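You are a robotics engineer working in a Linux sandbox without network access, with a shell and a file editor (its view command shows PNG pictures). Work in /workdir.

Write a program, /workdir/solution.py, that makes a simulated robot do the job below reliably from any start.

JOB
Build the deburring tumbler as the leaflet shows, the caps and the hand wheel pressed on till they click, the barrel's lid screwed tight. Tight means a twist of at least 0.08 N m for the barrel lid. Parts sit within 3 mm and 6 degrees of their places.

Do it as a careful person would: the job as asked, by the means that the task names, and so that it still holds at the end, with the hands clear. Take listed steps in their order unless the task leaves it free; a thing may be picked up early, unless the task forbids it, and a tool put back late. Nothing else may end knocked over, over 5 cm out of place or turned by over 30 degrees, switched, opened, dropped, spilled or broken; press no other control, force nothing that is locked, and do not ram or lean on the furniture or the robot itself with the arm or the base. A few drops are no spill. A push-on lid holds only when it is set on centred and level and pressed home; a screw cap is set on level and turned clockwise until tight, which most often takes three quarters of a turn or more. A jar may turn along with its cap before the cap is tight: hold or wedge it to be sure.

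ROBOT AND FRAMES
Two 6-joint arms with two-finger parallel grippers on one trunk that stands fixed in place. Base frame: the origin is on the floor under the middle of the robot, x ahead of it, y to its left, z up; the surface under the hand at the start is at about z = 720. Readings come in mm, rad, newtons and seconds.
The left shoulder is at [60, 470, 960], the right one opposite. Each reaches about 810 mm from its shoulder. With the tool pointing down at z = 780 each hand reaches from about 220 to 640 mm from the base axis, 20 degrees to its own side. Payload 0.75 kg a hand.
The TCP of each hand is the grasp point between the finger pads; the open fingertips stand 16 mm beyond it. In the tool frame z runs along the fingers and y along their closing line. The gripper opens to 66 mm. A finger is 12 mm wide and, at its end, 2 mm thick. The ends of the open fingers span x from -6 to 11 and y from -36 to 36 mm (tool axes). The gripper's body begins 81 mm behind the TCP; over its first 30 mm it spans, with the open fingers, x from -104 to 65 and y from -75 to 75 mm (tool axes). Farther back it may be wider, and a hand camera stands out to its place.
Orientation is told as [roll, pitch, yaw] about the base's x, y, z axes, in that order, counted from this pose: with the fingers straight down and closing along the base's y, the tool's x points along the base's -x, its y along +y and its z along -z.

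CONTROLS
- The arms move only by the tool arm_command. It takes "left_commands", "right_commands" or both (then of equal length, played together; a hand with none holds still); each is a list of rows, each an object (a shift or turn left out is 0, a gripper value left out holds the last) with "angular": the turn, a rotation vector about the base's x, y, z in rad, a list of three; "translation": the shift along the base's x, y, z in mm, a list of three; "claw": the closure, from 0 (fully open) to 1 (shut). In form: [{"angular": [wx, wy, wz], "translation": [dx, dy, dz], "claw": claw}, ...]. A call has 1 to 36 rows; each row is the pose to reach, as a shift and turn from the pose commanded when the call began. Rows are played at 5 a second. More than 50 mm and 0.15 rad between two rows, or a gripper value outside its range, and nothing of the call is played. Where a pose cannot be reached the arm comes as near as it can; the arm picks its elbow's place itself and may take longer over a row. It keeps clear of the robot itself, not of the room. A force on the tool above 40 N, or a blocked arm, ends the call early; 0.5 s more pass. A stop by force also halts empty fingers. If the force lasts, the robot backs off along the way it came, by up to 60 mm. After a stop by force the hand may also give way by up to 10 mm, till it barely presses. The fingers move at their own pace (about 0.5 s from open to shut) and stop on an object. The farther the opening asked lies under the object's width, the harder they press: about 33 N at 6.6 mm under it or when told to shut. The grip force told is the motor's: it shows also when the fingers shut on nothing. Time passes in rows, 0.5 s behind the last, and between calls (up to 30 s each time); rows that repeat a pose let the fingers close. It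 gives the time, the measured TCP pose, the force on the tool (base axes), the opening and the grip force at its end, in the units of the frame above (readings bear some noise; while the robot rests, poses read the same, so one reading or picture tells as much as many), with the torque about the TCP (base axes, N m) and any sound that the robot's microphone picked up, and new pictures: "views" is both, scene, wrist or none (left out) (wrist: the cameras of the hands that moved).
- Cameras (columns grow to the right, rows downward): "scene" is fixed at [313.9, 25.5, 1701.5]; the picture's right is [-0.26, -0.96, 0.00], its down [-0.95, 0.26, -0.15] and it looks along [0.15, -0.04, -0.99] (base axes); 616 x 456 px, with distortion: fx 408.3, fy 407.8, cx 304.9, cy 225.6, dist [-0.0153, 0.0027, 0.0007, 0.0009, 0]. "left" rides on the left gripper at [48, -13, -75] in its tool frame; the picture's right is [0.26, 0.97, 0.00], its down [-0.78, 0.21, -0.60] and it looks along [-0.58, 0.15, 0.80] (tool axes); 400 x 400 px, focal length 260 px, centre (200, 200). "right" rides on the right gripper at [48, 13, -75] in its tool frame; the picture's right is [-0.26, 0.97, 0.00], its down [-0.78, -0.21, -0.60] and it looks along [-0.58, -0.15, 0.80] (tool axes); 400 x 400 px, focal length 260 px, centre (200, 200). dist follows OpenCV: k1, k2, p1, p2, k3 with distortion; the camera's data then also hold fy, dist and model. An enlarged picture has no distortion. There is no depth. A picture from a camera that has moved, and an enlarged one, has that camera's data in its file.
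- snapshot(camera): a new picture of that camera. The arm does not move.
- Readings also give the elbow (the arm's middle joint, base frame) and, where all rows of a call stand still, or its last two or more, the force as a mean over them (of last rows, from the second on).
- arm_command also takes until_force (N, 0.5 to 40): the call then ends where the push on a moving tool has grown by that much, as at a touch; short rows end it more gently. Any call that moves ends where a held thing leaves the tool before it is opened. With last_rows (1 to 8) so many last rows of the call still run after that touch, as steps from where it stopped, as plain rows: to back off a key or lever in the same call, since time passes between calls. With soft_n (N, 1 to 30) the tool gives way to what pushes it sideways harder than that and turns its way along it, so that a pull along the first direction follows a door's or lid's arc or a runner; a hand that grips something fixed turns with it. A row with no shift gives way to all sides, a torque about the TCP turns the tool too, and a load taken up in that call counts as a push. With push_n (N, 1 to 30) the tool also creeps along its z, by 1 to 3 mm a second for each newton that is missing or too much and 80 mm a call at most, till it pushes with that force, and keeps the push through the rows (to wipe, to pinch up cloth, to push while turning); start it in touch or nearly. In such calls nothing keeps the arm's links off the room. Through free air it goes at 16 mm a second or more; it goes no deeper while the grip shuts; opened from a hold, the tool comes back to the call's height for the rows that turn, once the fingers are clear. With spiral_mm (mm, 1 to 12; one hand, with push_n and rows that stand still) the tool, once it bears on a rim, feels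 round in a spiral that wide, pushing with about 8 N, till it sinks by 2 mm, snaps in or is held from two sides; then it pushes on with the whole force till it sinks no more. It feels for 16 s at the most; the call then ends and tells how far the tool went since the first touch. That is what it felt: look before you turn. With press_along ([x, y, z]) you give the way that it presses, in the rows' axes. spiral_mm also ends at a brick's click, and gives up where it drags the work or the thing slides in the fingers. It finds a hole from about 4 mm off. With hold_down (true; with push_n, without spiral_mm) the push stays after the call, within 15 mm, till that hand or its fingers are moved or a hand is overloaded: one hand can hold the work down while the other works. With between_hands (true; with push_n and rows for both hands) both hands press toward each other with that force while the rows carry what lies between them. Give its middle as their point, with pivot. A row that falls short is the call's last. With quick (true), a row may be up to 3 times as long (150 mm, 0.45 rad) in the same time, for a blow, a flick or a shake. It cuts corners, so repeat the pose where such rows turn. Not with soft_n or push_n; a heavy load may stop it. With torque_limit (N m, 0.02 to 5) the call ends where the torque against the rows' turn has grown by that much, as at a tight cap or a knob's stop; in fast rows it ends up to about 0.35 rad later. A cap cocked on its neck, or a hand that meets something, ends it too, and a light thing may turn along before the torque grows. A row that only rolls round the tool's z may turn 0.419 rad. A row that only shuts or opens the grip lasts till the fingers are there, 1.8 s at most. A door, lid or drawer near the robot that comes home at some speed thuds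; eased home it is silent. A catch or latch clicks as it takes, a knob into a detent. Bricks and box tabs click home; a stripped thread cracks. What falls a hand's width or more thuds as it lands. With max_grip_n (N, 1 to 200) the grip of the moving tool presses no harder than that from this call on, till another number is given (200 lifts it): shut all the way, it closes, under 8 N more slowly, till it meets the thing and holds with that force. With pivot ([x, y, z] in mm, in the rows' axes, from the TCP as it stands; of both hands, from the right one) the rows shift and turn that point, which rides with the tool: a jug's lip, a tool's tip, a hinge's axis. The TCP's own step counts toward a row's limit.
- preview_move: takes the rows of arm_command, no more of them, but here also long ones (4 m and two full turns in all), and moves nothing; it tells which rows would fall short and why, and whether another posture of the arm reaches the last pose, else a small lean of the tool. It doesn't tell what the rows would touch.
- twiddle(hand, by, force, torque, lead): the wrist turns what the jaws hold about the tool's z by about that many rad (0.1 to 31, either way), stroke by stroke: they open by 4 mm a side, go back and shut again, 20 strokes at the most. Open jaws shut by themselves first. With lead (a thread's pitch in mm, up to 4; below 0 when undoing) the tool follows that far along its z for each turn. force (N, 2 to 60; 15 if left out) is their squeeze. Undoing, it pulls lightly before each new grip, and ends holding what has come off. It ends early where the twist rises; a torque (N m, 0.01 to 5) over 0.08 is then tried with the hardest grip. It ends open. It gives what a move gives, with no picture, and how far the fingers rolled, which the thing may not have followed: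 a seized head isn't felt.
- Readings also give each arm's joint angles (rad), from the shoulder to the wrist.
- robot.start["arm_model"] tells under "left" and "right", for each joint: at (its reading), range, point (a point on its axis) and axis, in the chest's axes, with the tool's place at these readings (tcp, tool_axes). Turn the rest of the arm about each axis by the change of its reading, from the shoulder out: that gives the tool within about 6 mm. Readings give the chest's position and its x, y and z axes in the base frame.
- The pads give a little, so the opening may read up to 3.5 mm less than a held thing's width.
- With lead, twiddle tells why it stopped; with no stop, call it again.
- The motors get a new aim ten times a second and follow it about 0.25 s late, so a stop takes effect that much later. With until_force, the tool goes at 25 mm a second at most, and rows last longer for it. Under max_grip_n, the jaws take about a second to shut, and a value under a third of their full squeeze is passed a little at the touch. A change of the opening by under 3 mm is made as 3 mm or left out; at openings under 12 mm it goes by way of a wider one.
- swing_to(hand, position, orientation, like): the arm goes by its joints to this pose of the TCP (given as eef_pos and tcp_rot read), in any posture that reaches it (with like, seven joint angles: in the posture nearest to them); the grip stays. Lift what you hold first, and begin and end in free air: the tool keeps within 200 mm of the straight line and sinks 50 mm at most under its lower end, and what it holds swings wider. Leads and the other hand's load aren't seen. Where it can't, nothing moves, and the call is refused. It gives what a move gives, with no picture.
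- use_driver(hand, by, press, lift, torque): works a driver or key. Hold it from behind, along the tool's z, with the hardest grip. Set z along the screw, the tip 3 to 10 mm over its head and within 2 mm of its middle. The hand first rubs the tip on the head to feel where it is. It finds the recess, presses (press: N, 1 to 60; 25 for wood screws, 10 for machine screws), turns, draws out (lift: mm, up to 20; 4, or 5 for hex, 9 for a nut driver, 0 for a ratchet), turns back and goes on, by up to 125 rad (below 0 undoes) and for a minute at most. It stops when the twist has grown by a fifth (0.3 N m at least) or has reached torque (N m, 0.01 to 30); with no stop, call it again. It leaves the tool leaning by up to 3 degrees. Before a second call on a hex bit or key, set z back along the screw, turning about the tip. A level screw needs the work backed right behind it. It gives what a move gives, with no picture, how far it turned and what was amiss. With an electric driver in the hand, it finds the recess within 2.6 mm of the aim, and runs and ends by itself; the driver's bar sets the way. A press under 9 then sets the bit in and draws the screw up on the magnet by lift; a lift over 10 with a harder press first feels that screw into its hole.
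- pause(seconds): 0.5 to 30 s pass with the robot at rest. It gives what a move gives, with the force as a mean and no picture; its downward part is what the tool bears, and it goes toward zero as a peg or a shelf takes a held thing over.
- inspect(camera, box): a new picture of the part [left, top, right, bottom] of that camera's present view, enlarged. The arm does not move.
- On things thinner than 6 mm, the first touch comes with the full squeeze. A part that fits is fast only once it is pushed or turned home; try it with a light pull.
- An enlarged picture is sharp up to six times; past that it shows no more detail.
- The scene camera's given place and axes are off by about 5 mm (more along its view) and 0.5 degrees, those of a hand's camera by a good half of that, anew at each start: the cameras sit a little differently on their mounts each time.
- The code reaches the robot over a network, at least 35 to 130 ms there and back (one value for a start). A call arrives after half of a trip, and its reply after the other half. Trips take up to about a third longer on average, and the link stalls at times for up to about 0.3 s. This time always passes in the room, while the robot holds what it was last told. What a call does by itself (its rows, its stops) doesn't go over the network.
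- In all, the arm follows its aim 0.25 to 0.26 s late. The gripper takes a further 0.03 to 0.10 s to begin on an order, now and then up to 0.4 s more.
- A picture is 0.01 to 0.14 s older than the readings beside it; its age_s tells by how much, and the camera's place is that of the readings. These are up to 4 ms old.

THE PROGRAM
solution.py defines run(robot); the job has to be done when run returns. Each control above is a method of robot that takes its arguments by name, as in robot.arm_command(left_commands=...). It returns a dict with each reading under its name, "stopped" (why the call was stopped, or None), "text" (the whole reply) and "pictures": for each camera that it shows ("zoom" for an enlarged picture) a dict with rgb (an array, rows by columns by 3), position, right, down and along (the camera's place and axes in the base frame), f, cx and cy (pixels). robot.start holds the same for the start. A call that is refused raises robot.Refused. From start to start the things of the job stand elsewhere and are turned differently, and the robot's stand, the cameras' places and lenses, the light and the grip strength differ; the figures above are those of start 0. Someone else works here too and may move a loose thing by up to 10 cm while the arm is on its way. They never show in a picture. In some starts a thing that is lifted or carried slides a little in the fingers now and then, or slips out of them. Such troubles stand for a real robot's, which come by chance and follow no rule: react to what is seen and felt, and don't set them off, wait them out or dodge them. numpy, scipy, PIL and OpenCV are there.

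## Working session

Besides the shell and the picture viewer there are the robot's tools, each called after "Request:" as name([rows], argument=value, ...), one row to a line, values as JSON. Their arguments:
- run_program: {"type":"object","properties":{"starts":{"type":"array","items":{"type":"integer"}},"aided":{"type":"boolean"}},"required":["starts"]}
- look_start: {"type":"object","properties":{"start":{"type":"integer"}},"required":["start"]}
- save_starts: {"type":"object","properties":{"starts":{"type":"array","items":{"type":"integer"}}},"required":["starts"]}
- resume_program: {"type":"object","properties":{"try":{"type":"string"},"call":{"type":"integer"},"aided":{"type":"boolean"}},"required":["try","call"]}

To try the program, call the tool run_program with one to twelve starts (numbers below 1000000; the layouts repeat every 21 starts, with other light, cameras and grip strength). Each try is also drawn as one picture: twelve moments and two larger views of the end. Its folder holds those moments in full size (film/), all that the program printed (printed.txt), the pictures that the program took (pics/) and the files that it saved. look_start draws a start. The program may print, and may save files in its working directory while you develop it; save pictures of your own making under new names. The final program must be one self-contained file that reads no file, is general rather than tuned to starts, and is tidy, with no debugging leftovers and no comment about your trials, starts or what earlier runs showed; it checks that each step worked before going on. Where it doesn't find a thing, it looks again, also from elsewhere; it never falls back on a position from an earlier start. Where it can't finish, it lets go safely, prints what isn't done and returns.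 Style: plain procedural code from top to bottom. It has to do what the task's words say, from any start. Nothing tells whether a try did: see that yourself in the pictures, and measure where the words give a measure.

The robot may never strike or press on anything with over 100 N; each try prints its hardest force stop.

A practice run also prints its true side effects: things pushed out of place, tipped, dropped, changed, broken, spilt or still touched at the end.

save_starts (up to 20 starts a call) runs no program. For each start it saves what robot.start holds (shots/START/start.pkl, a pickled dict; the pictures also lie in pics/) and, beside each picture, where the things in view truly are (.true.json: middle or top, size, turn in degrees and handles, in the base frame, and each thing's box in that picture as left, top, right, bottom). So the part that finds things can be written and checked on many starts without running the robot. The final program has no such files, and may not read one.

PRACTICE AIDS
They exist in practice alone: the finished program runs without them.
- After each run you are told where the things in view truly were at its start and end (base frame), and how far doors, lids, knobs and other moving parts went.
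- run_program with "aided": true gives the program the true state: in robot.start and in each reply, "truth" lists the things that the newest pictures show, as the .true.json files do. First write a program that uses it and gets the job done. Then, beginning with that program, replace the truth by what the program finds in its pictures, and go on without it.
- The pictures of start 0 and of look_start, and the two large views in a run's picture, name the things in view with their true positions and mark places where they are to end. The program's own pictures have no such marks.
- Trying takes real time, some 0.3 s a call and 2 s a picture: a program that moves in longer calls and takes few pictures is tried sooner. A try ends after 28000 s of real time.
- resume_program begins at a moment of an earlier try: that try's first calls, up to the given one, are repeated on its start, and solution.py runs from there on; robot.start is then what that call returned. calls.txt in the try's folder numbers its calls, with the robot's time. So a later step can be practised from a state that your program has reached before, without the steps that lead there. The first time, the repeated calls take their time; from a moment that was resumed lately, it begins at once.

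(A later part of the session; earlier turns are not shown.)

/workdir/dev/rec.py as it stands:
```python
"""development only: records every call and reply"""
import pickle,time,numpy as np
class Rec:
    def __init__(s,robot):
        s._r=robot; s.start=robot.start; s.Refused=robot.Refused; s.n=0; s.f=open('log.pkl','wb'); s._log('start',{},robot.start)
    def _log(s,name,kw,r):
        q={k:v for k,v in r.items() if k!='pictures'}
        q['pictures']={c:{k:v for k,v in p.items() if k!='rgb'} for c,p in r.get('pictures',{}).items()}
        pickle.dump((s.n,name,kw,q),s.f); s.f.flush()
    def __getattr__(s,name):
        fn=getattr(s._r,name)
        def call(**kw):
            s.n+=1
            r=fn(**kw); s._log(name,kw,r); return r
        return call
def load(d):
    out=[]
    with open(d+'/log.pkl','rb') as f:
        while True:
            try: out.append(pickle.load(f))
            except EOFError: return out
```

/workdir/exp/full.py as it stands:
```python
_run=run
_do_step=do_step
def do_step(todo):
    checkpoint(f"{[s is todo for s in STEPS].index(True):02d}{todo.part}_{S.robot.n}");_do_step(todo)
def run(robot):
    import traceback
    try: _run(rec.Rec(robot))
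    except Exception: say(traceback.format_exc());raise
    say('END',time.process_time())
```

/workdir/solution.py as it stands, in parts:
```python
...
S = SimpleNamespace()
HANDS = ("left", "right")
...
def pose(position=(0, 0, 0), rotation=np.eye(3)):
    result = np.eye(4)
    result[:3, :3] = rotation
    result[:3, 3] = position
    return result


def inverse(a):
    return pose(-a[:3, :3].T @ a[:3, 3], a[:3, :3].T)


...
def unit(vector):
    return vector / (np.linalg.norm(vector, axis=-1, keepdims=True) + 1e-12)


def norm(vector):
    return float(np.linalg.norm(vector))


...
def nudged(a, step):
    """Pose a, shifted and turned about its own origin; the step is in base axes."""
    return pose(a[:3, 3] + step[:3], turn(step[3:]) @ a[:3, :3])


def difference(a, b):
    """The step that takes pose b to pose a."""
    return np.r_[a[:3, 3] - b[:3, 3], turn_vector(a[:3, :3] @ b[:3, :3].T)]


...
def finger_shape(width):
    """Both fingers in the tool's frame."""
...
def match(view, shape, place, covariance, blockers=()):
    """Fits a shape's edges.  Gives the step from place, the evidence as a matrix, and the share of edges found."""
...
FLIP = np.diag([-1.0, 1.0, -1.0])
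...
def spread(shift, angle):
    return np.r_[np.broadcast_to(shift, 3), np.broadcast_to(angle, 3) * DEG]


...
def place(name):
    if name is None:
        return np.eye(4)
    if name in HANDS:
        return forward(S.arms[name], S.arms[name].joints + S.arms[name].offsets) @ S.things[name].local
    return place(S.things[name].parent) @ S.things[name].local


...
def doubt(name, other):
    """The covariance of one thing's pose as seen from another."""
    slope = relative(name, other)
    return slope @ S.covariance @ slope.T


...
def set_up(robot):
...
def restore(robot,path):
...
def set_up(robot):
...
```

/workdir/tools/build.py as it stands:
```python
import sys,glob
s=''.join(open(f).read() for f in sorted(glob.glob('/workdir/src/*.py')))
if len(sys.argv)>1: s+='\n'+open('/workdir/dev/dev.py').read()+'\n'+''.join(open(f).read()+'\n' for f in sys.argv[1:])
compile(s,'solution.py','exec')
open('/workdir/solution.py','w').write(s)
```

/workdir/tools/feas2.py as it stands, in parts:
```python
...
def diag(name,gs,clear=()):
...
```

View /workdir/v/a.jpg

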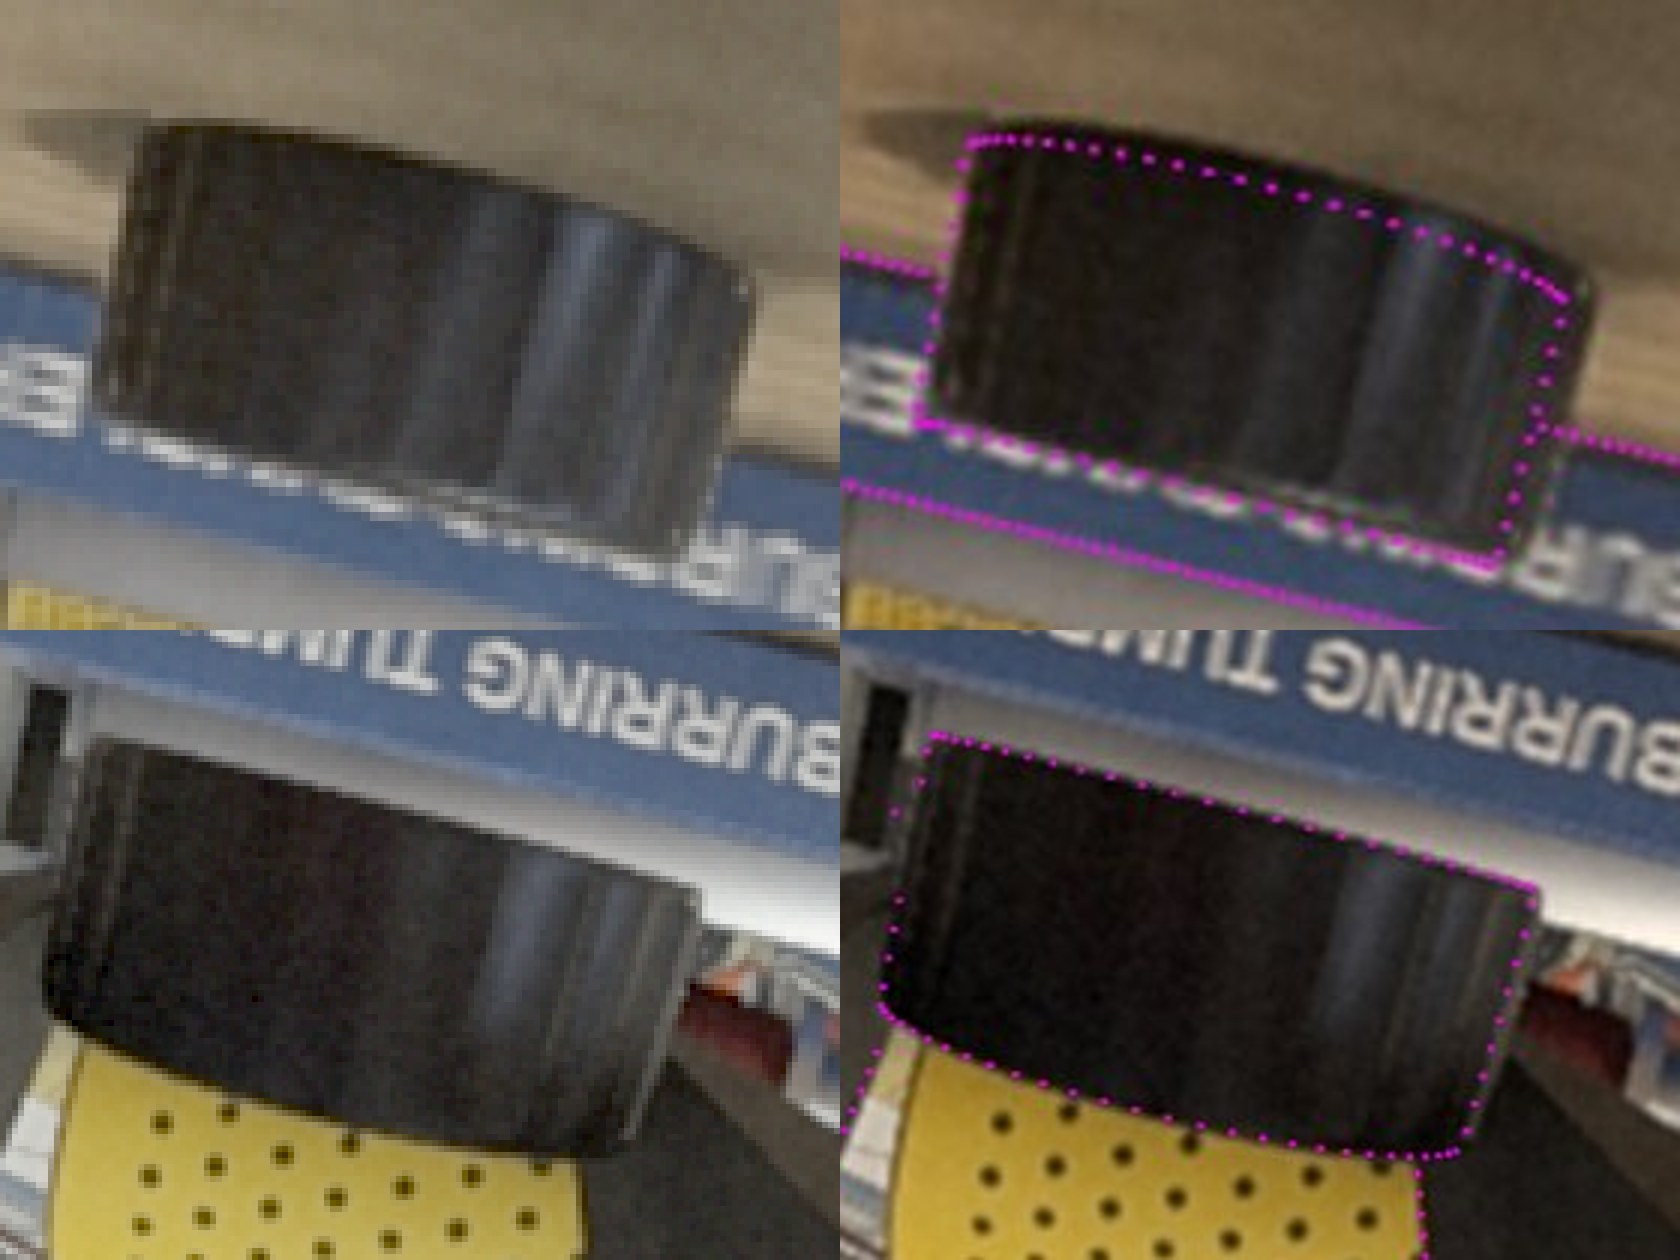

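```bash
cd /workdir && sed -n '/^@lru_cache/,/^HAND/p' src/b_shapes.py; grep -n "obs left" runs/044_start44/dev.txt | head -8 | cut -c1-150; cat > /tmp/t.py <<'E'
import types,glob
exec(open('/workdir/solution.py').read())
import rec
for d in sorted(glob.glob('/workdir/runs/03[79]*')+glob.glob('/workdir/runs/044*')):
    f=sorted(glob.glob(d+'/cp_13lid*'))
    if not f: continue
    out=[]
    for p in (glob.glob(d+'/cp_00*')[0],f[0]):
        restore(types.SimpleNamespace(),p)
        q=pickle.load(open(d+'/log.pkl','rb'))[3]
        for h in HANDS:
            told=pose(q[h+'_eef_pos'],Rotation.from_euler('xyz',q[h+'_tcp_rot']).as_matrix()@FLIP)
            c0=inverse(told)@S.lenses[h].place
            pic=q['pictures'][h];c0=inverse(told)@pose(pic['position'],np.c_[pic['right'],pic['down'],pic['along']])
            t=S.things[h+' camera'];out.append(str((inverse(c0)@t.local)[:3,3].round(1))+f' {np.sqrt(S.covariance[t.slot,t.slot][2,2]):.2f}')
    print(d[14:],'L',out[0],out[2],'R',out[1],out[3])
E
python3 /tmp/t.py
```

```text
@lru_cache(maxsize=None)
def finger_shape(width):
    """Both fingers in the tool's frame."""
    edges, bodies = [], []
    for side in (-1, 1):
        spots = np.array([[-1.3, 0, 16], [9.17, 0.31, 16], [-24.3, 6.22, -50], [17.81, 21.99, -30], [9.17, 0, 16],
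                          [-1.3, 0.5, 16], [-12, 22, -30], [32, 6, -46], [20, 26, -50], [-14, 26, -50]])
        spots[:, 1] = side * (spots[:, 1] + width / 2 + 0.14)
        bodies.append(spots)
        edges += [line(spots[0], spots[4], -side * Y, Z), line(spots[0], spots[2], -side * Y, -X),
                  line(spots[1], spots[3], X, side * Y)]
    return make_shape(edges, bodies)


HAND = make_shape([], [corners([-22, -60, -73], [24, 60, -50]), corners([-24, -76, -97], [26, 76, -73]),
42:[39]   obs left 259 base 0.84 [ 5.67 -0.82 13.36 -0.54 -1.92  1.07] sd [20.62 21.15 24.24  3.33  3.03  3.1 ]
43:[41]   obs left 259 base 0.92 [-2.    1.43 -2.33  0.02 -0.02 -0.11] sd [1.39 1.64 1.41 0.39 0.39 0.41]
44:[43]   obs left 259 base 0.9 [ 2.31  1.8   1.59 -0.17 -0.26  0.28] sd [1.35 1.21 1.34 0.37 0.35 0.36]
45:[45]   obs left 259 base 0.92 [-0.38  0.09 -0.01 -0.02  0.01  0.06] sd [0.83 0.81 0.81 0.25 0.25 0.26]
75:[85]   obs left 259 block 2 0.92 [-0.03  1.88 -0.69  0.05 -0.05 -1.11] sd [1.17 1.23 0.87 0.3  0.29 0.76]
76:[90]   obs left 259 block 2 0.94 [-0.14  0.62 -0.29  0.03 -0.02  0.26] sd [0.76 0.67 0.67 0.27 0.28 1.  ]
77:[93]   obs left 259 block 2 0.93 [ 0.15  0.29 -0.02  0.44  0.09 -0.24] sd [0.58 0.45 0.51 0.53 0.66 0.45]
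79:[95]   obs left 259 block 2 0.91 [ 0.07  0.06 -0.    0.12 -0.04 -0.07] sd [0.34 0.28 0.29 0.41 0.45 0.42]
037_start23 L [ 1.  -0.1 -4.6] 0.20 [ 1.  -0.  -4.7] 0.11 R [-1.5  1.9 -0. ] 0.19 [-1.6  2.  -0.3] 0.05
037_start26 L [ 0.7  0.3 -1.5] 0.18 [ 0.5  0.5 -1.6] 0.10 R [ 1.  -3.  -6.9] 0.19 [ 1.3 -3.1 -6.9] 0.06
037_start28 L [-0.8 -0.   6.6] 0.18 [-1.1  0.1  6.5] 0.10 R [ 1.4 -1.2 -0.2] 0.19 [ 1.3 -1.2 -0.2] 0.06
037_start29 L [ 0.8 -0.2 -1. ] 0.18 [ 0.7 -0.  -1.1] 0.09 R [ 0.3 -2.8  2.8] 0.18 [ 0.3 -2.8  2.8] 0.06
037_start31 L [ 1.6  2.  -5.7] 0.21 [ 1.4  2.4 -5.8] 0.10 R [-2.1 -0.6  2.3] 0.19 [-2.2 -0.6  2.3] 0.05
037_start32 L [-0.   0.   0.7] 0.18 [0.  0.1 0.7] 0.11 R [ 2.  -0.8 -4.9] 0.20 [ 2. -1. -5.] 0.06
037_start33 L [-2.1 -3.9  1.5] 0.18 [-2.3 -3.8  1.4] 0.12 R [ 0.3 -0.3  0.1] 0.40 [ 0.  -1.1  0.9] 0.10
037_start34 L [ 0.7  0.3 -4.5] 0.19 [ 0.5  0.4 -4.6] 0.10 R [-1.7 -1.8 -2.1] 0.19 [-1.6 -1.9 -2.2] 0.06
039_start35 L [2.9 0.2 4.1] 0.19 [2.6 0.2 4.1] 0.10 R [-0.9 -1.6  2.5] 0.19 [-0.6 -1.6  2.5] 0.05
039_start36 L [1.  0.3 5. ] 0.18 [0.8 0.4 4.9] 0.09 R [-0.8  3.   2.1] 0.19 [-0.4  3.1  2. ] 0.06
039_start37 L [ 1.  -0.8  1.3] 0.18 [ 0.9 -0.7  1.2] 0.10 R [ 1.8  1.4 -1.4] 0.19 [ 1.8  1.3 -1.4] 0.06
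039_start38 L [1.7 2.  0.9] 0.18 [1.6 2.2 0.8] 0.09 R [-1.4  0.5  2.1] 0.18 [-1.5  0.5  2.1] 0.05
039_start39 L [-1.8  3.1 -0.8] 0.19 [-1.8  3.4 -1. ] 0.10 R [ 2.6  1.  -2.2] 0.26 [ 3.1  0.8 -1.9] 0.06
039_start40 L [ 0.4 -2.9 -0.6] 0.21 [ 0.2 -2.9 -0.5] 0.14 R [-2.   1.8  6.4] 0.18 [-2.1  1.9  6.4] 0.06
044_start137 L [ 2.4 -0.4 -4.5] 0.18 [ 2.4 -0.3 -4.6] 0.11 R [-1.1  0.8 -1.8] 0.19 [-1.5  1.  -1.9] 0.06
044_start42 L [ 0.6  0.7 -3.7] 0.22 [ 0.3  0.9 -3.8] 0.10 R [-0.6 -0.4 -2. ] 0.19 [-0.7 -0.2 -2. ] 0.06
044_start43 L [-0.2  1.9 -4.3] 0.19 [-0.3  2.2 -4.3] 0.10 R [-0.3  1.   3.2] 0.45 [-0.7 -0.6  4.8] 0.11
044_start44 L [2.7 2.6 4.5] 0.38 [3.3 1.9 5.1] 0.19 R [-2.4  0.1  3.8] 0.57 [-2.9 -1.4  5.3] 0.06
```

```bash
cd /workdir && python3 - <<'E'
from PIL import Image
import numpy as np
im=Image.new('RGB',(1600,1500))
for k,(d,o) in enumerate((('044_start44',39),('044_start44',93),('044_start44',45),('044_start42',39))):
    import glob
    f=f'runs/{d}/o{o:04d}.jpg'
    try: b=Image.open(f).crop((100,150,700,712)).resize((800,750),Image.BICUBIC)
    except Exception as e: print(e);continue
    b=Image.fromarray((255*(np.array(b)/255)**.7).astype('uint8'))
    im.paste(b,(800*(k%2),750*(k//2)))
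im.save('v/a.jpg',quality=88)
E
sed -n 175,182p src/c_vision.py
```

```text
[Errno 2] No such file or directory: 'runs/044_start42/o0039.jpg'
        score = edge_scores(view, blur, shape.tint, moved, normals) @ weight - 0.006 * (trials ** 2).sum(1)
        best = trials[np.argsort(-score)[:25]]
        reach = np.minimum(jitter * blur / np.maximum(spread, 1e-6), 0.6)
        trials = np.vstack([best, np.repeat(best, 24, axis=0) + random.normal(size=(600, 6)) * reach * 0.7])
    return root @ best[0]


def match(view, shape, place, covariance, blockers=()):
```

View /workdir/v/a.jpg

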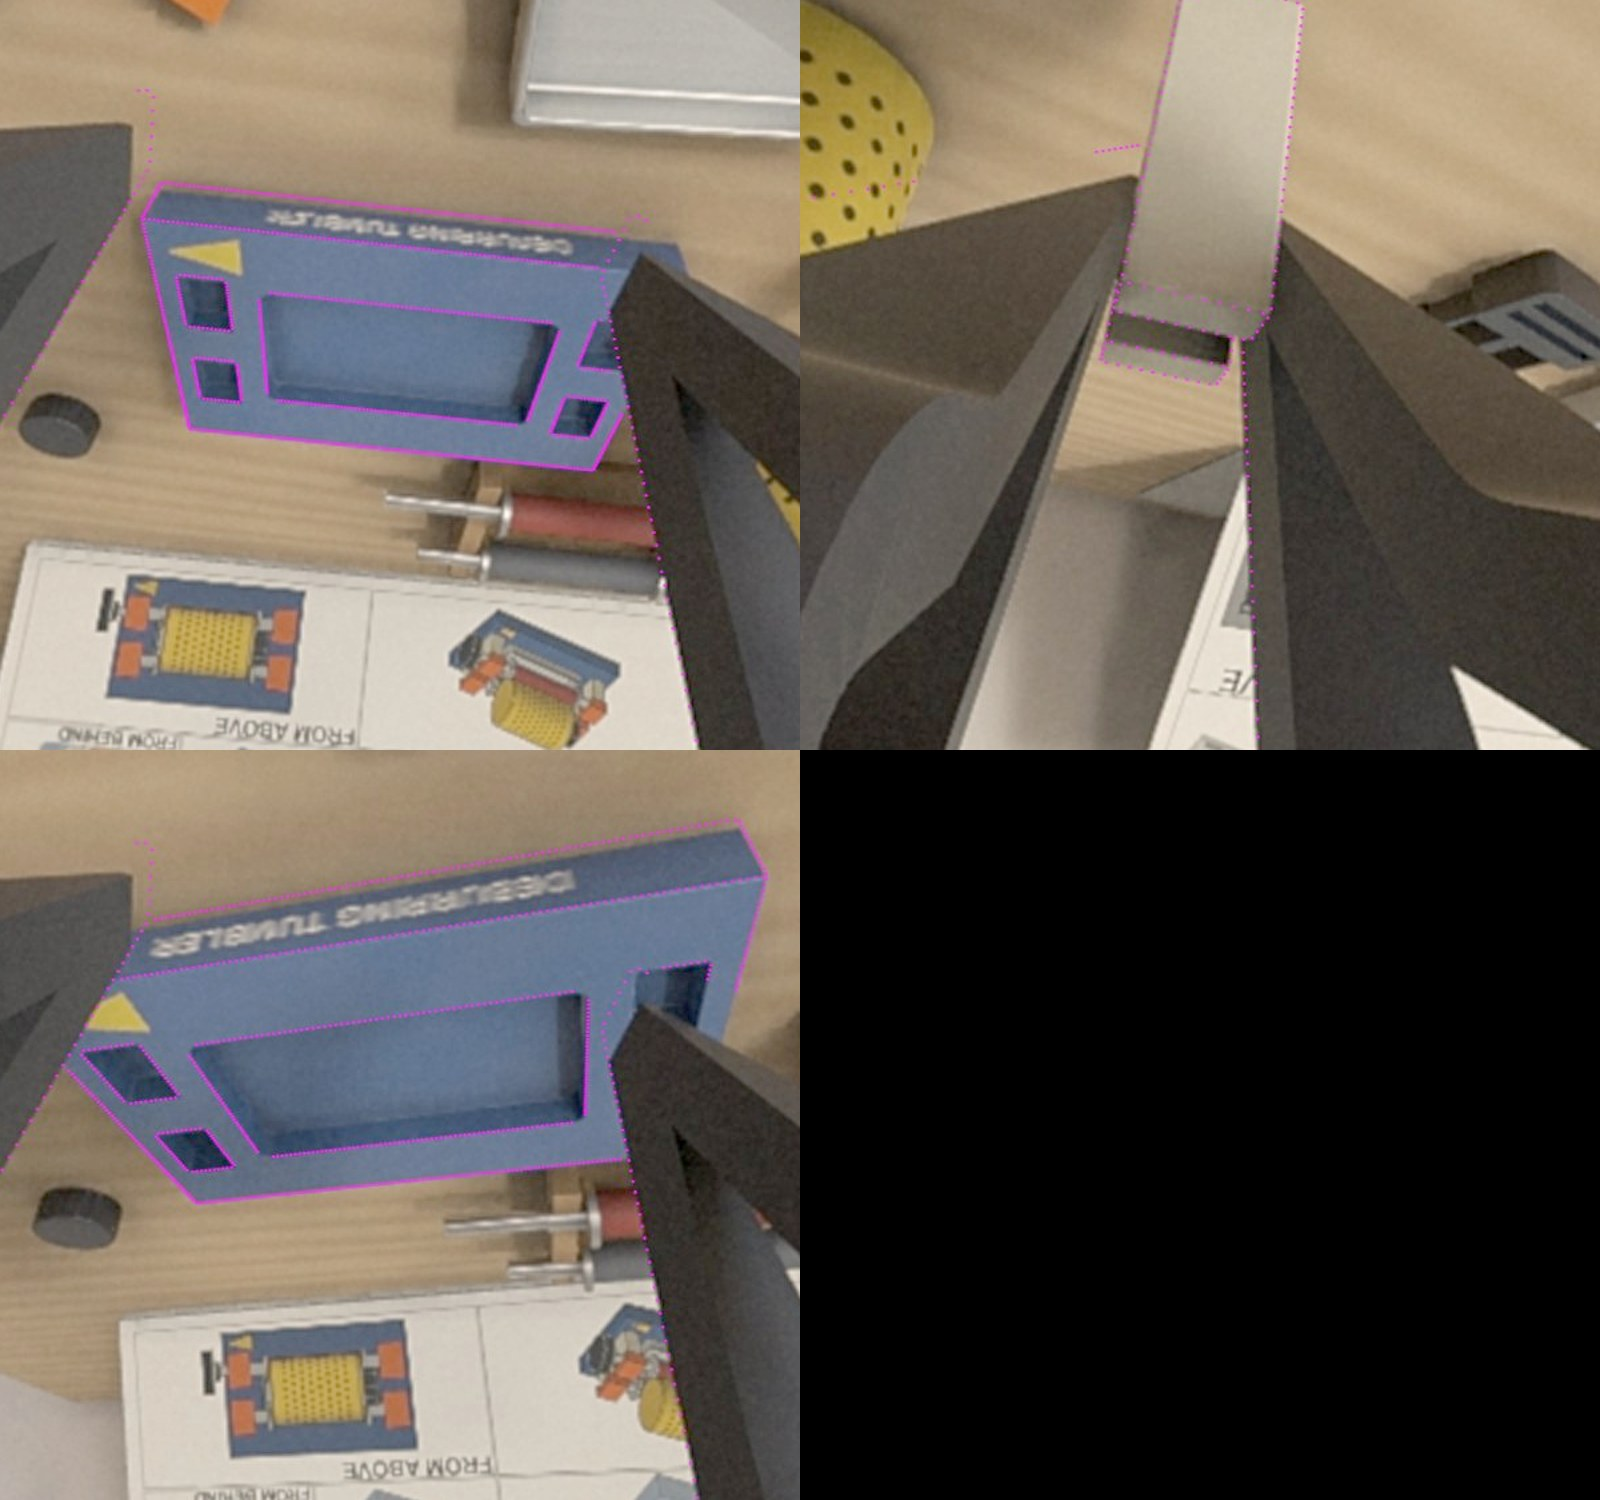

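```bash
cd /workdir && cat > /tmp/t.py <<'E'
import types,glob
exec(open('/workdir/solution.py').read())
def tips(view,hand,frame):
    sh=finger_shape(S.arms[hand].width);e=sh.edges;e=e[e[:,2]>15.99]
    s=SimpleNamespace(**{**sh.__dict__,'edges':e})
    return match(view,s,frame,np.diag(spread(.01,.01)**2))[2]
bad=0;n=0
for p in sorted(glob.glob('/workdir/shots/*/start.pkl')):
    st_=pickle.load(open(p,'rb'));set_up(SimpleNamespace(start=st_))
    for hand in HANDS:
        view=S.lenses[hand];view.place=place(hand+' camera');name=hand+' fingers';sh=S.things[name].shape
        prior=doubt(name,hand+' camera');now=place(name)
        t0=time.time()
        a,_,sa,_=match(view,sh,now,prior)
        slide=np.r_[now[:3,:3]@unit(np.array([23.,0,66])),0,0,0]
        tight=prior-np.outer(slide,slide)*(slide@prior@slide-1)*.9
        fits=[]
        for k in range(-9,10,3):
            f=nudged(now,slide*k);c,_,s,_=match(view,sh,f,tight);fits.append((s,k,nudged(f,c)))
        s,k,f=max(fits,key=lambda f:f[0])
        d=difference(f,nudged(now,a));n+=1
        ta,tb=tips(view,hand,nudged(now,a)),tips(view,hand,f)
        if norm(d[:3])>.5 or tb<.7: print(p.split('/')[-2],hand,'old',round(sa,2),round(ta,2),'new',round(s,2),round(tb,2),k,'diff',round(norm(d[:3]),1),[round(x[0],2) for x in fits],round(time.time()-t0,1))
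print(n)
E
python3 /tmp/t.py
```

```text
[731] restored (2.0123293233288684, '/workdir/runs/044_start44/cp_13lid_731.pkl')
0 left old 0.77 0.17 new 0.79 0.16 0 diff 0.1 [0.06, 0.32, 0.78, 0.79, 0.75, 0.33, 0.03] 0.1
[731] restored (2.103439234339314, '/workdir/runs/044_start44/cp_13lid_731.pkl')
1 left old 0.77 0.17 new 0.79 0.16 0 diff 0.1 [0.06, 0.32, 0.78, 0.79, 0.75, 0.33, 0.03] 0.2
[731] restored (2.2569744051122154, '/workdir/runs/044_start44/cp_13lid_731.pkl')
10 left old 0.77 0.17 new 0.79 0.16 0 diff 0.1 [0.06, 0.32, 0.78, 0.79, 0.75, 0.33, 0.03] 0.1
[731] restored (2.3704298093820375, '/workdir/runs/044_start44/cp_13lid_731.pkl')
105 left old 0.77 0.17 new 0.79 0.16 0 diff 0.1 [0.06, 0.32, 0.78, 0.79, 0.75, 0.33, 0.03] 0.2
[731] restored (2.028053587486067, '/workdir/runs/044_start44/cp_13lid_731.pkl')
106 left old 0.77 0.17 new 0.79 0.16 0 diff 0.1 [0.06, 0.32, 0.78, 0.79, 0.75, 0.33, 0.03] 0.2
[731] restored (2.084853602217846, '/workdir/runs/044_start44/cp_13lid_731.pkl')
107 left old 0.78 0.16 new 0.79 0.16 0 diff 0.3 [0.05, 0.52, 0.78, 0.79, 0.71, 0.2, 0.03] 0.1
[731] restored (2.3191351791775547, '/workdir/runs/044_start44/cp_13lid_731.pkl')
108 left old 0.78 0.17 new 0.78 0.17 0 diff 0.1 [0.05, 0.22, 0.78, 0.78, 0.75, 0.42, 0.03] 0.1
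[731] restored (2.3412130291695163, '/workdir/runs/044_start44/cp_13lid_731.pkl')
109 left old 0.78 0.17 new 0.78 0.17 0 diff 0.1 [0.05, 0.22, 0.78, 0.78, 0.75, 0.42, 0.03] 0.2
[731] restored (2.326815371646838, '/workdir/runs/044_start44/cp_13lid_731.pkl')
11 left old 0.77 0.17 new 0.79 0.16 0 diff 0.1 [0.06, 0.32, 0.78, 0.79, 0.75, 0.33, 0.03] 0.1
[731] restored (2.221222368750359, '/workdir/runs/044_start44/cp_13lid_731.pkl')
110 left old 0.78 0.17 new 0.78 0.17 0 diff 0.1 [0.05, 0.22, 0.78, 0.78, 0.75, 0.42, 0.03] 0.1
[731] restored (2.2369819721169932, '/workdir/runs/044_start44/cp_13lid_731.pkl')
111 left old 0.77 0.17 new 0.79 0.16 0 diff 0.1 [0.06, 0.32, 0.78, 0.79, 0.75, 0.33, 0.03] 0.1
[731] restored (2.2737699810563505, '/workdir/runs/044_start44/cp_13lid_731.pkl')
112 left old 0.78 0.16 new 0.79 0.16 0 diff 0.3 [0.05, 0.52, 0.78, 0.79, 0.71, 0.2, 0.03] 0.1
[731] restored (2.1692656713967065, '/workdir/runs/044_start44/cp_13lid_731.pkl')
113 left old 0.78 0.16 new 0.79 0.16 0 diff 0.3 [0.05, 0.52, 0.78, 0.79, 0.71, 0.2, 0.03] 0.1
[731] restored (2.184327705308198, '/workdir/runs/044_start44/cp_13lid_731.pkl')
114 left old 0.77 0.17 new 0.79 0.16 0 diff 0.1 [0.06, 0.32, 0.78, 0.79, 0.75, 0.33, 0.03] 0.1
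[731] restored (2.1356719066505137, '/workdir/runs/044_start44/cp_13lid_731.pkl')
115 left old 0.77 0.17 new 0.79 0.16 0 diff 0.1 [0.06, 0.32, 0.78, 0.79, 0.75, 0.33, 0.03] 0.1
[731] restored (2.1527067715262254, '/workdir/runs/044_start44/cp_13lid_731.pkl')
116 left old 0.77 0.17 new 0.79 0.16 0 diff 0.1 [0.06, 0.32, 0.78, 0.79, 0.75, 0.33, 0.03] 0.1
[731] restored (2.288307263234464, '/workdir/runs/044_start44/cp_13lid_731.pkl')
117 left old 0.77 0.17 new 0.79 0.16 0 diff 0.1 [0.06, 0.32, 0.78, 0.79, 0.75, 0.33, 0.03] 0.1
[731] restored (2.184251530823651, '/workdir/runs/044_start44/cp_13lid_731.pkl')
118 left old 0.77 0.17 new 0.79 0.16 0 diff 0.1 [0.06, 0.32, 0.78, 0.79, 0.75, 0.33, 0.03] 0.1
[731] restored (2.2049899295763105, '/workdir/runs/044_start44/cp_13lid_731.pkl')
119 left old 0.77 0.17 new 0.79 0.16 0 diff 0.1 [0.06, 0.32, 0.78, 0.79, 0.75, 0.33, 0.03] 0.1
[731] restored (2.220125464572173, '/workdir/runs/044_start44/cp_13lid_731.pkl')
12 left old 0.78 0.17 new 0.78 0.17 0 diff 0.1 [0.05, 0.22, 0.78, 0.78, 0.75, 0.42, 0.03] 0.1
[731] restored (2.190116984138997, '/workdir/runs/044_start44/cp_13lid_731.pkl')
120 left old 0.78 0.16 new 0.79 0.16 0 diff 0.3 [0.05, 0.52, 0.78, 0.79, 0.71, 0.2, 0.03] 0.1
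[731] restored (2.4019463623662713, '/workdir/runs/044_start44/cp_13lid_731.pkl')
121 left old 0.78 0.17 new 0.78 0.17 0 diff 0.1 [0.05, 0.22, 0.78, 0.78, 0.75, 0.42, 0.03] 0.1
[731] restored (2.2413086472441686, '/workdir/runs/044_start44/cp_13lid_731.pkl')
122 left old 0.78 0.16 new 0.79 0.16 0 diff 0.3 [0.05, 0.52, 0.78, 0.79, 0.71, 0.2, 0.03] 0.1
[731] restored (2.000951659133098, '/workdir/runs/044_start44/cp_13lid_731.pkl')
123 left old 0.78 0.16 new 0.79 0.16 0 diff 0.3 [0.05, 0.52, 0.78, 0.79, 0.71, 0.2, 0.03] 0.2
[731] restored (2.3284103731109784, '/workdir/runs/044_start44/cp_13lid_731.pkl')
124 left old 0.77 0.17 new 0.79 0.16 0 diff 0.1 [0.06, 0.32, 0.78, 0.79, 0.75, 0.33, 0.03] 0.1
[731] restored (2.0733242888506935, '/workdir/runs/044_start44/cp_13lid_731.pkl')
126 left old 0.77 0.17 new 0.79 0.16 0 diff 0.1 [0.06, 0.32, 0.78, 0.79, 0.75, 0.33, 0.03] 0.1
[731] restored (2.2959853719955907, '/workdir/runs/044_start44/cp_13lid_731.pkl')
127 left old 0.77 0.17 new 0.79 0.16 0 diff 0.1 [0.06, 0.32, 0.78, 0.79, 0.75, 0.33, 0.03] 0.1
[731] restored (2.267995326476052, '/workdir/runs/044_start44/cp_13lid_731.pkl')
128 left old 0.78 0.17 new 0.78 0.17 0 diff 0.1 [0.05, 0.22, 0.78, 0.78, 0.75, 0.42, 0.03] 0.1
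[731] restored (2.2927320093827888, '/workdir/runs/044_start44/cp_13lid_731.pkl')
129 left old 0.77 0.17 new 0.79 0.16 0 diff 0.1 [0.06, 0.32, 0.78, 0.79, 0.75, 0.33, 0.03] 0.1
[731] restored (2.0275405200871903, '/workdir/runs/044_start44/cp_13lid_731.pkl')
13 left old 0.77 0.17 new 0.79 0.16 0 diff 0.1 [0.06, 0.32, 0.78, 0.79, 0.75, 0.33, 0.03] 0.1
[731] restored (2.231887812240334, '/workdir/runs/044_start44/cp_13lid_731.pkl')
130 left old 0.77 0.17 new 0.79 0.16 0 diff 0.1 [0.06, 0.32, 0.78, 0.79, 0.75, 0.33, 0.03] 0.1
[731] restored (2.300758908822765, '/workdir/runs/044_start44/cp_13lid_731.pkl')
131 left old 0.77 0.17 new 0.79 0.16 0 diff 0.1 [0.06, 0.32, 0.78, 0.79, 0.75, 0.33, 0.03] 0.1
[731] restored (2.251947508568307, '/workdir/runs/044_start44/cp_13lid_731.pkl')
132 left old 0.78 0.17 new 0.78 0.17 0 diff 0.1 [0.05, 0.22, 0.78, 0.78, 0.75, 0.42, 0.03] 0.1
[731] restored (2.025464619507013, '/workdir/runs/044_start44/cp_13lid_731.pkl')
133 left old 0.77 0.17 new 0.79 0.16 0 diff 0.1 [0.06, 0.32, 0.78, 0.79, 0.75, 0.33, 0.03] 0.1
[731] restored (2.1759302477720794, '/workdir/runs/044_start44/cp_13lid_731.pkl')
134 left old 0.77 0.17 new 0.79 0.16 0 diff 0.1 [0.06, 0.32, 0.78, 0.79, 0.75, 0.33, 0.03] 0.1
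[731] restored (2.308579913088086, '/workdir/runs/044_start44/cp_13lid_731.pkl')
135 left old 0.78 0.16 new 0.79 0.16 0 diff 0.3 [0.05, 0.52, 0.78, 0.79, 0.71, 0.2, 0.03] 0.1
[731] restored (2.254198343952977, '/workdir/runs/044_start44/cp_13lid_731.pkl')
136 left old 0.77 0.17 new 0.79 0.16 0 diff 0.1 [0.06, 0.32, 0.78, 0.79, 0.75, 0.33, 0.03] 0.1
[731] restored (2.1277951559258037, '/workdir/runs/044_start44/cp_13lid_731.pkl')
137 left old 0.78 0.16 new 0.79 0.16 0 diff 0.3 [0.05, 0.52, 0.78, 0.79, 0.71, 0.2, 0.03] 0.1
[731] restored (2.1692445948955803, '/workdir/runs/044_start44/cp_13lid_731.pkl')
138 left old 0.77 0.17 new 0.79 0.16 0 diff 0.1 [0.06, 0.32, 0.78, 0.79, 0.75, 0.33, 0.03] 0.1
[731] restored (2.161093208808947, '/workdir/runs/044_start44/cp_13lid_731.pkl')
139 left old 0.77 0.17 new 0.79 0.16 0 diff 0.1 [0.06, 0.32, 0.78, 0.79, 0.75, 0.33, 0.03] 0.1
[731] restored (2.129634779236984, '/workdir/runs/044_start44/cp_13lid_731.pkl')
14 left old 0.78 0.17 new 0.78 0.17 0 diff 0.1 [0.05, 0.22, 0.78, 0.78, 0.75, 0.42, 0.03] 0.1
[731] restored (2.231255038446747, '/workdir/runs/044_start44/cp_13lid_731.pkl')
140 left old 0.78 0.17 new 0.78 0.17 0 diff 0.1 [0.05, 0.22, 0.78, 0.78, 0.75, 0.42, 0.03] 0.1
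[731] restored (2.2200333045884086, '/workdir/runs/044_start44/cp_13lid_731.pkl')
141 left old 0.77 0.17 new 0.79 0.16 0 diff 0.1 [0.06, 0.32, 0.78, 0.79, 0.75, 0.33, 0.03] 0.1
[731] restored (2.243425354819143, '/workdir/runs/044_start44/cp_13lid_731.pkl')
142 left old 0.78 0.16 new 0.79 0.16 0 diff 0.3 [0.05, 0.52, 0.78, 0.79, 0.71, 0.2, 0.03] 0.1
[731] restored (2.194548719509002, '/workdir/runs/044_start44/cp_13lid_731.pkl')
143 left old 0.77 0.17 new 0.79 0.16 0 diff 0.1 [0.06, 0.32, 0.78, 0.79, 0.75, 0.33, 0.03] 0.1
[731] restored (1.9255372658166698, '/workdir/runs/044_start44/cp_13lid_731.pkl')
144 left old 0.78 0.16 new 0.79 0.16 0 diff 0.3 [0.05, 0.52, 0.78, 0.79, 0.71, 0.2, 0.03] 0.1
[731] restored (2.364083707362256, '/workdir/runs/044_start44/cp_13lid_731.pkl')
145 left old 0.78 0.17 new 0.78 0.17 0 diff 0.1 [0.05, 0.22, 0.78, 0.78, 0.75, 0.42, 0.03] 0.1
[731] restored (2.0300340953469806, '/workdir/runs/044_start44/cp_13lid_731.pkl')
147 left old 0.77 0.17 new 0.79 0.16 0 diff 0.1 [0.06, 0.32, 0.78, 0.79, 0.75, 0.33, 0.03] 0.2
[731] restored (2.1997544291622004, '/workdir/runs/044_start44/cp_13lid_731.pkl')
148 left old 0.78 0.16 new 0.79 0.16 0 diff 0.3 [0.05, 0.52, 0.78, 0.79, 0.71, 0.2, 0.03] 0.1
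[731] restored (2.3592318977481774, '/workdir/runs/044_start44/cp_13lid_731.pkl')
149 left old 0.78 0.16 new 0.79 0.16 0 diff 0.3 [0.05, 0.52, 0.78, 0.79, 0.71, 0.2, 0.03] 0.1
[731] restored (2.1898427232015942, '/workdir/runs/044_start44/cp_13lid_731.pkl')
15 left old 0.77 0.17 new 0.79 0.16 0 diff 0.1 [0.06, 0.32, 0.78, 0.79, 0.75, 0.33, 0.03] 0.1
[731] restored (2.2954966625986213, '/workdir/runs/044_start44/cp_13lid_731.pkl')
150 left old 0.77 0.17 new 0.79 0.16 0 diff 0.1 [0.06, 0.32, 0.78, 0.79, 0.75, 0.33, 0.03] 0.1
[731] restored (2.042174123940341, '/workdir/runs/044_start44/cp_13lid_731.pkl')
151 left old 0.77 0.17 new 0.79 0.16 0 diff 0.1 [0.06, 0.32, 0.78, 0.79, 0.75, 0.33, 0.03] 0.1
[731] restored (2.290622466346181, '/workdir/runs/044_start44/cp_13lid_731.pkl')
152 left old 0.77 0.17 new 0.79 0.16 0 diff 0.1 [0.06, 0.32, 0.78, 0.79, 0.75, 0.33, 0.03] 0.1
[731] restored (2.1033642545399722, '/workdir/runs/044_start44/cp_13lid_731.pkl')
153 left old 0.78 0.17 new 0.78 0.17 0 diff 0.1 [0.05, 0.22, 0.78, 0.78, 0.75, 0.42, 0.03] 0.2
[731] restored (2.193410290793233, '/workdir/runs/044_start44/cp_13lid_731.pkl')
154 left old 0.78 0.17 new 0.78 0.17 0 diff 0.1 [0.05, 0.22, 0.78, 0.78, 0.75, 0.42, 0.03] 0.2
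[731] restored (2.310942234604699, '/workdir/runs/044_start44/cp_13lid_731.pkl')
155 left old 0.78 0.16 new 0.79 0.16 0 diff 0.3 [0.05, 0.52, 0.78, 0.79, 0.71, 0.2, 0.03] 0.2
[731] restored (2.282979225159014, '/workdir/runs/044_start44/cp_13lid_731.pkl')
156 left old 0.78 0.16 new 0.79 0.16 0 diff 0.3 [0.05, 0.52, 0.78, 0.79, 0.71, 0.2, 0.03] 0.2
[731] restored (2.24029012086478, '/workdir/runs/044_start44/cp_13lid_731.pkl')
157 left old 0.77 0.17 new 0.79 0.16 0 diff 0.1 [0.06, 0.32, 0.78, 0.79, 0.75, 0.33, 0.03] 0.1
[731] restored (1.9409454990237205, '/workdir/runs/044_start44/cp_13lid_731.pkl')
158 left old 0.78 0.17 new 0.78 0.17 0 diff 0.1 [0.05, 0.22, 0.78, 0.78, 0.75, 0.42, 0.03] 0.1
[731] restored (2.076602629169222, '/workdir/runs/044_start44/cp_13lid_731.pkl')
159 left old 0.77 0.17 new 0.79 0.16 0 diff 0.1 [0.06, 0.32, 0.78, 0.79, 0.75, 0.33, 0.03] 0.1
[731] restored (2.1644873200606143, '/workdir/runs/044_start44/cp_13lid_731.pkl')
16 left old 0.77 0.17 new 0.79 0.16 0 diff 0.1 [0.06, 0.32, 0.78, 0.79, 0.75, 0.33, 0.03] 0.1
[731] restored (2.3860800426235578, '/workdir/runs/044_start44/cp_13lid_731.pkl')
160 left old 0.78 0.17 new 0.78 0.17 0 diff 0.1 [0.05, 0.22, 0.78, 0.78, 0.75, 0.42, 0.03] 0.2
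[731] restored (2.117443863209036, '/workdir/runs/044_start44/cp_13lid_731.pkl')
161 left old 0.77 0.17 new 0.79 0.16 0 diff 0.1 [0.06, 0.32, 0.78, 0.79, 0.75, 0.33, 0.03] 0.2
[731] restored (2.106427200774556, '/workdir/runs/044_start44/cp_13lid_731.pkl')
162 left old 0.77 0.17 new 0.79 0.16 0 diff 0.1 [0.06, 0.32, 0.78, 0.79, 0.75, 0.33, 0.03] 0.1
[731] restored (2.419076322924581, '/workdir/runs/044_start44/cp_13lid_731.pkl')
163 left old 0.78 0.17 new 0.78 0.17 0 diff 0.1 [0.05, 0.22, 0.78, 0.78, 0.75, 0.42, 0.03] 0.2
[731] restored (2.359024053136655, '/workdir/runs/044_start44/cp_13lid_731.pkl')
164 left old 0.77 0.17 new 0.79 0.16 0 diff 0.1 [0.06, 0.32, 0.78, 0.79, 0.75, 0.33, 0.03] 0.1
[731] restored (2.234552755800234, '/workdir/runs/044_start44/cp_13lid_731.pkl')
165 left old 0.78 0.16 new 0.79 0.16 0 diff 0.3 [0.05, 0.52, 0.78, 0.79, 0.71, 0.2, 0.03] 0.1
[731] restored (2.1974212095652454, '/workdir/runs/044_start44/cp_13lid_731.pkl')
166 left old 0.77 0.17 new 0.79 0.16 0 diff 0.1 [0.06, 0.32, 0.78, 0.79, 0.75, 0.33, 0.03] 0.2
[731] restored (2.2667120909371334, '/workdir/runs/044_start44/cp_13lid_731.pkl')
17 left old 0.78 0.17 new 0.78 0.17 0 diff 0.1 [0.05, 0.22, 0.78, 0.78, 0.75, 0.42, 0.03] 0.1
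[731] restored (2.064323843614263, '/workdir/runs/044_start44/cp_13lid_731.pkl')
18 left old 0.77 0.17 new 0.79 0.16 0 diff 0.1 [0.06, 0.32, 0.78, 0.79, 0.75, 0.33, 0.03] 0.1
[731] restored (2.2309441409086315, '/workdir/runs/044_start44/cp_13lid_731.pkl')
19 left old 0.78 0.16 new 0.79 0.16 0 diff 0.3 [0.05, 0.52, 0.78, 0.79, 0.71, 0.2, 0.03] 0.2
[731] restored (2.275147986724951, '/workdir/runs/044_start44/cp_13lid_731.pkl')
2 left old 0.78 0.17 new 0.78 0.17 0 diff 0.1 [0.05, 0.22, 0.78, 0.78, 0.75, 0.42, 0.03] 0.1
[731] restored (2.3139042681025637, '/workdir/runs/044_start44/cp_13lid_731.pkl')
3 left old 0.78 0.16 new 0.79 0.16 0 diff 0.3 [0.05, 0.52, 0.78, 0.79, 0.71, 0.2, 0.03] 0.1
[731] restored (2.034465302832465, '/workdir/runs/044_start44/cp_13lid_731.pkl')
4 left old 0.77 0.17 new 0.79 0.16 0 diff 0.1 [0.06, 0.32, 0.78, 0.79, 0.75, 0.33, 0.03] 0.1
[731] restored (2.1615387977319824, '/workdir/runs/044_start44/cp_13lid_731.pkl')
5 left old 0.78 0.17 new 0.78 0.17 0 diff 0.1 [0.05, 0.22, 0.78, 0.78, 0.75, 0.42, 0.03] 0.1
[731] restored (2.174957374017546, '/workdir/runs/044_start44/cp_13lid_731.pkl')
6 left old 0.78 0.17 new 0.78 0.17 0 diff 0.1 [0.05, 0.22, 0.78, 0.78, 0.75, 0.42, 0.03] 0.1
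[731] restored (2.3303575848738056, '/workdir/runs/044_start44/cp_13lid_731.pkl')
7 left old 0.78 0.16 new 0.79 0.16 0 diff 0.3 [0.05, 0.52, 0.78, 0.79, 0.71, 0.2, 0.03] 0.1
[731] restored (2.2058199188694037, '/workdir/runs/044_start44/cp_13lid_731.pkl')
8 left old 0.77 0.17 new 0.79 0.16 0 diff 0.1 [0.06, 0.32, 0.78, 0.79, 0.75, 0.33, 0.03] 0.1
[731] restored (2.2177128947973936, '/workdir/runs/044_start44/cp_13lid_731.pkl')
9 left old 0.77 0.17 new 0.79 0.16 0 diff 0.1 [0.06, 0.32, 0.78, 0.79, 0.75, 0.33, 0.03] 0.1
160
```

```bash
cd /workdir && python3 tools/build.py exp/full.py && python3 /tmp/t.py | cut -c1-130 | tail -32
```

```text
107 right old 0.96 0.8 new 0.96 0.88 3 diff 0.5 [0.79, 0.75, 0.88, 0.96, 0.96, 0.79, 0.78] 0.3
108 left old 0.97 0.92 new 0.97 0.92 -3 diff 0.6 [0.83, 0.83, 0.97, 0.97, 0.83, 0.79, 0.78] 0.3
109 right old 0.93 0.91 new 0.93 0.99 3 diff 0.7 [0.75, 0.78, 0.79, 0.93, 0.93, 0.76, 0.78] 0.3
11 right old 0.9 0.99 new 0.9 1.0 -6 diff 0.7 [0.74, 0.9, 0.9, 0.75, 0.72, 0.74, 0.69] 0.3
110 right old 0.97 0.99 new 0.98 0.99 -6 diff 0.8 [0.8, 0.98, 0.97, 0.95, 0.82, 0.8, 0.78] 0.4
112 left old 0.99 1.0 new 0.99 1.0 -3 diff 0.6 [0.83, 0.83, 0.99, 0.99, 0.83, 0.8, 0.78] 0.3
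12 left old 0.92 1.0 new 0.92 1.0 -3 diff 0.6 [0.82, 0.76, 0.92, 0.92, 0.77, 0.73, 0.71] 0.4
121 left old 0.97 0.91 new 0.97 0.91 0 diff 0.6 [0.8, 0.74, 0.82, 0.97, 0.96, 0.83, 0.79] 0.3
121 right old 0.93 1.0 new 0.94 1.0 6 diff 0.5 [0.78, 0.79, 0.8, 0.78, 0.93, 0.94, 0.77] 0.3
123 right old 0.93 0.87 new 0.92 0.86 3 diff 0.6 [0.81, 0.79, 0.82, 0.89, 0.92, 0.81, 0.8] 0.3
126 right old 0.9 0.89 new 0.93 0.89 3 diff 0.6 [0.75, 0.89, 0.91, 0.9, 0.93, 0.75, 0.72] 0.3
129 right old 0.92 0.75 new 0.92 0.83 3 diff 0.7 [0.85, 0.81, 0.8, 0.92, 0.92, 0.81, 0.78] 0.3
133 right old 0.93 0.89 new 0.92 0.88 0 diff 0.6 [0.78, 0.81, 0.92, 0.92, 0.82, 0.81, 0.78] 0.3
136 left old 0.88 0.58 new 0.93 1.0 3 diff 0.9 [0.79, 0.77, 0.81, 0.86, 0.93, 0.86, 0.77] 0.3
140 right old 0.99 1.0 new 1.0 1.0 0 diff 0.5 [0.74, 0.75, 0.84, 1.0, 0.99, 0.85, 0.82] 0.3
142 right old 0.9 0.8 new 0.91 0.73 0 diff 0.5 [0.74, 0.77, 0.79, 0.91, 0.9, 0.8, 0.79] 0.3
145 left old 1.0 0.99 new 1.0 1.0 -6 diff 0.5 [0.79, 1.0, 1.0, 0.87, 0.81, 0.79, 0.77] 0.3
150 left old 0.98 1.0 new 0.99 1.0 6 diff 0.5 [0.76, 0.81, 0.83, 0.83, 0.98, 0.99, 0.83] 0.3
155 right old 0.97 0.99 new 0.97 0.99 -3 diff 0.8 [0.74, 0.78, 0.97, 0.97, 0.82, 0.8, 0.78] 0.3
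157 right old 0.96 0.99 new 0.97 0.99 3 diff 0.5 [0.81, 0.8, 0.8, 0.95, 0.97, 0.8, 0.78] 0.3
159 right old 0.94 0.99 new 0.94 0.99 -6 diff 0.6 [0.71, 0.94, 0.94, 0.94, 0.76, 0.75, 0.75] 0.3
4 left old 0.89 0.59 new 0.97 1.0 9 diff 7.3 [0.82, 0.82, 0.8, 0.85, 0.82, 0.96, 0.97] 0.3
5 right old 1.0 1.0 new 1.0 1.0 -6 diff 0.6 [0.84, 1.0, 1.0, 0.87, 0.85, 0.82, 0.78] 0.3
7 right old 0.87 0.83 new 0.88 0.9 9 diff 1.0 [0.62, 0.68, 0.72, 0.71, 0.76, 0.87, 0.88] 0.3
160
```

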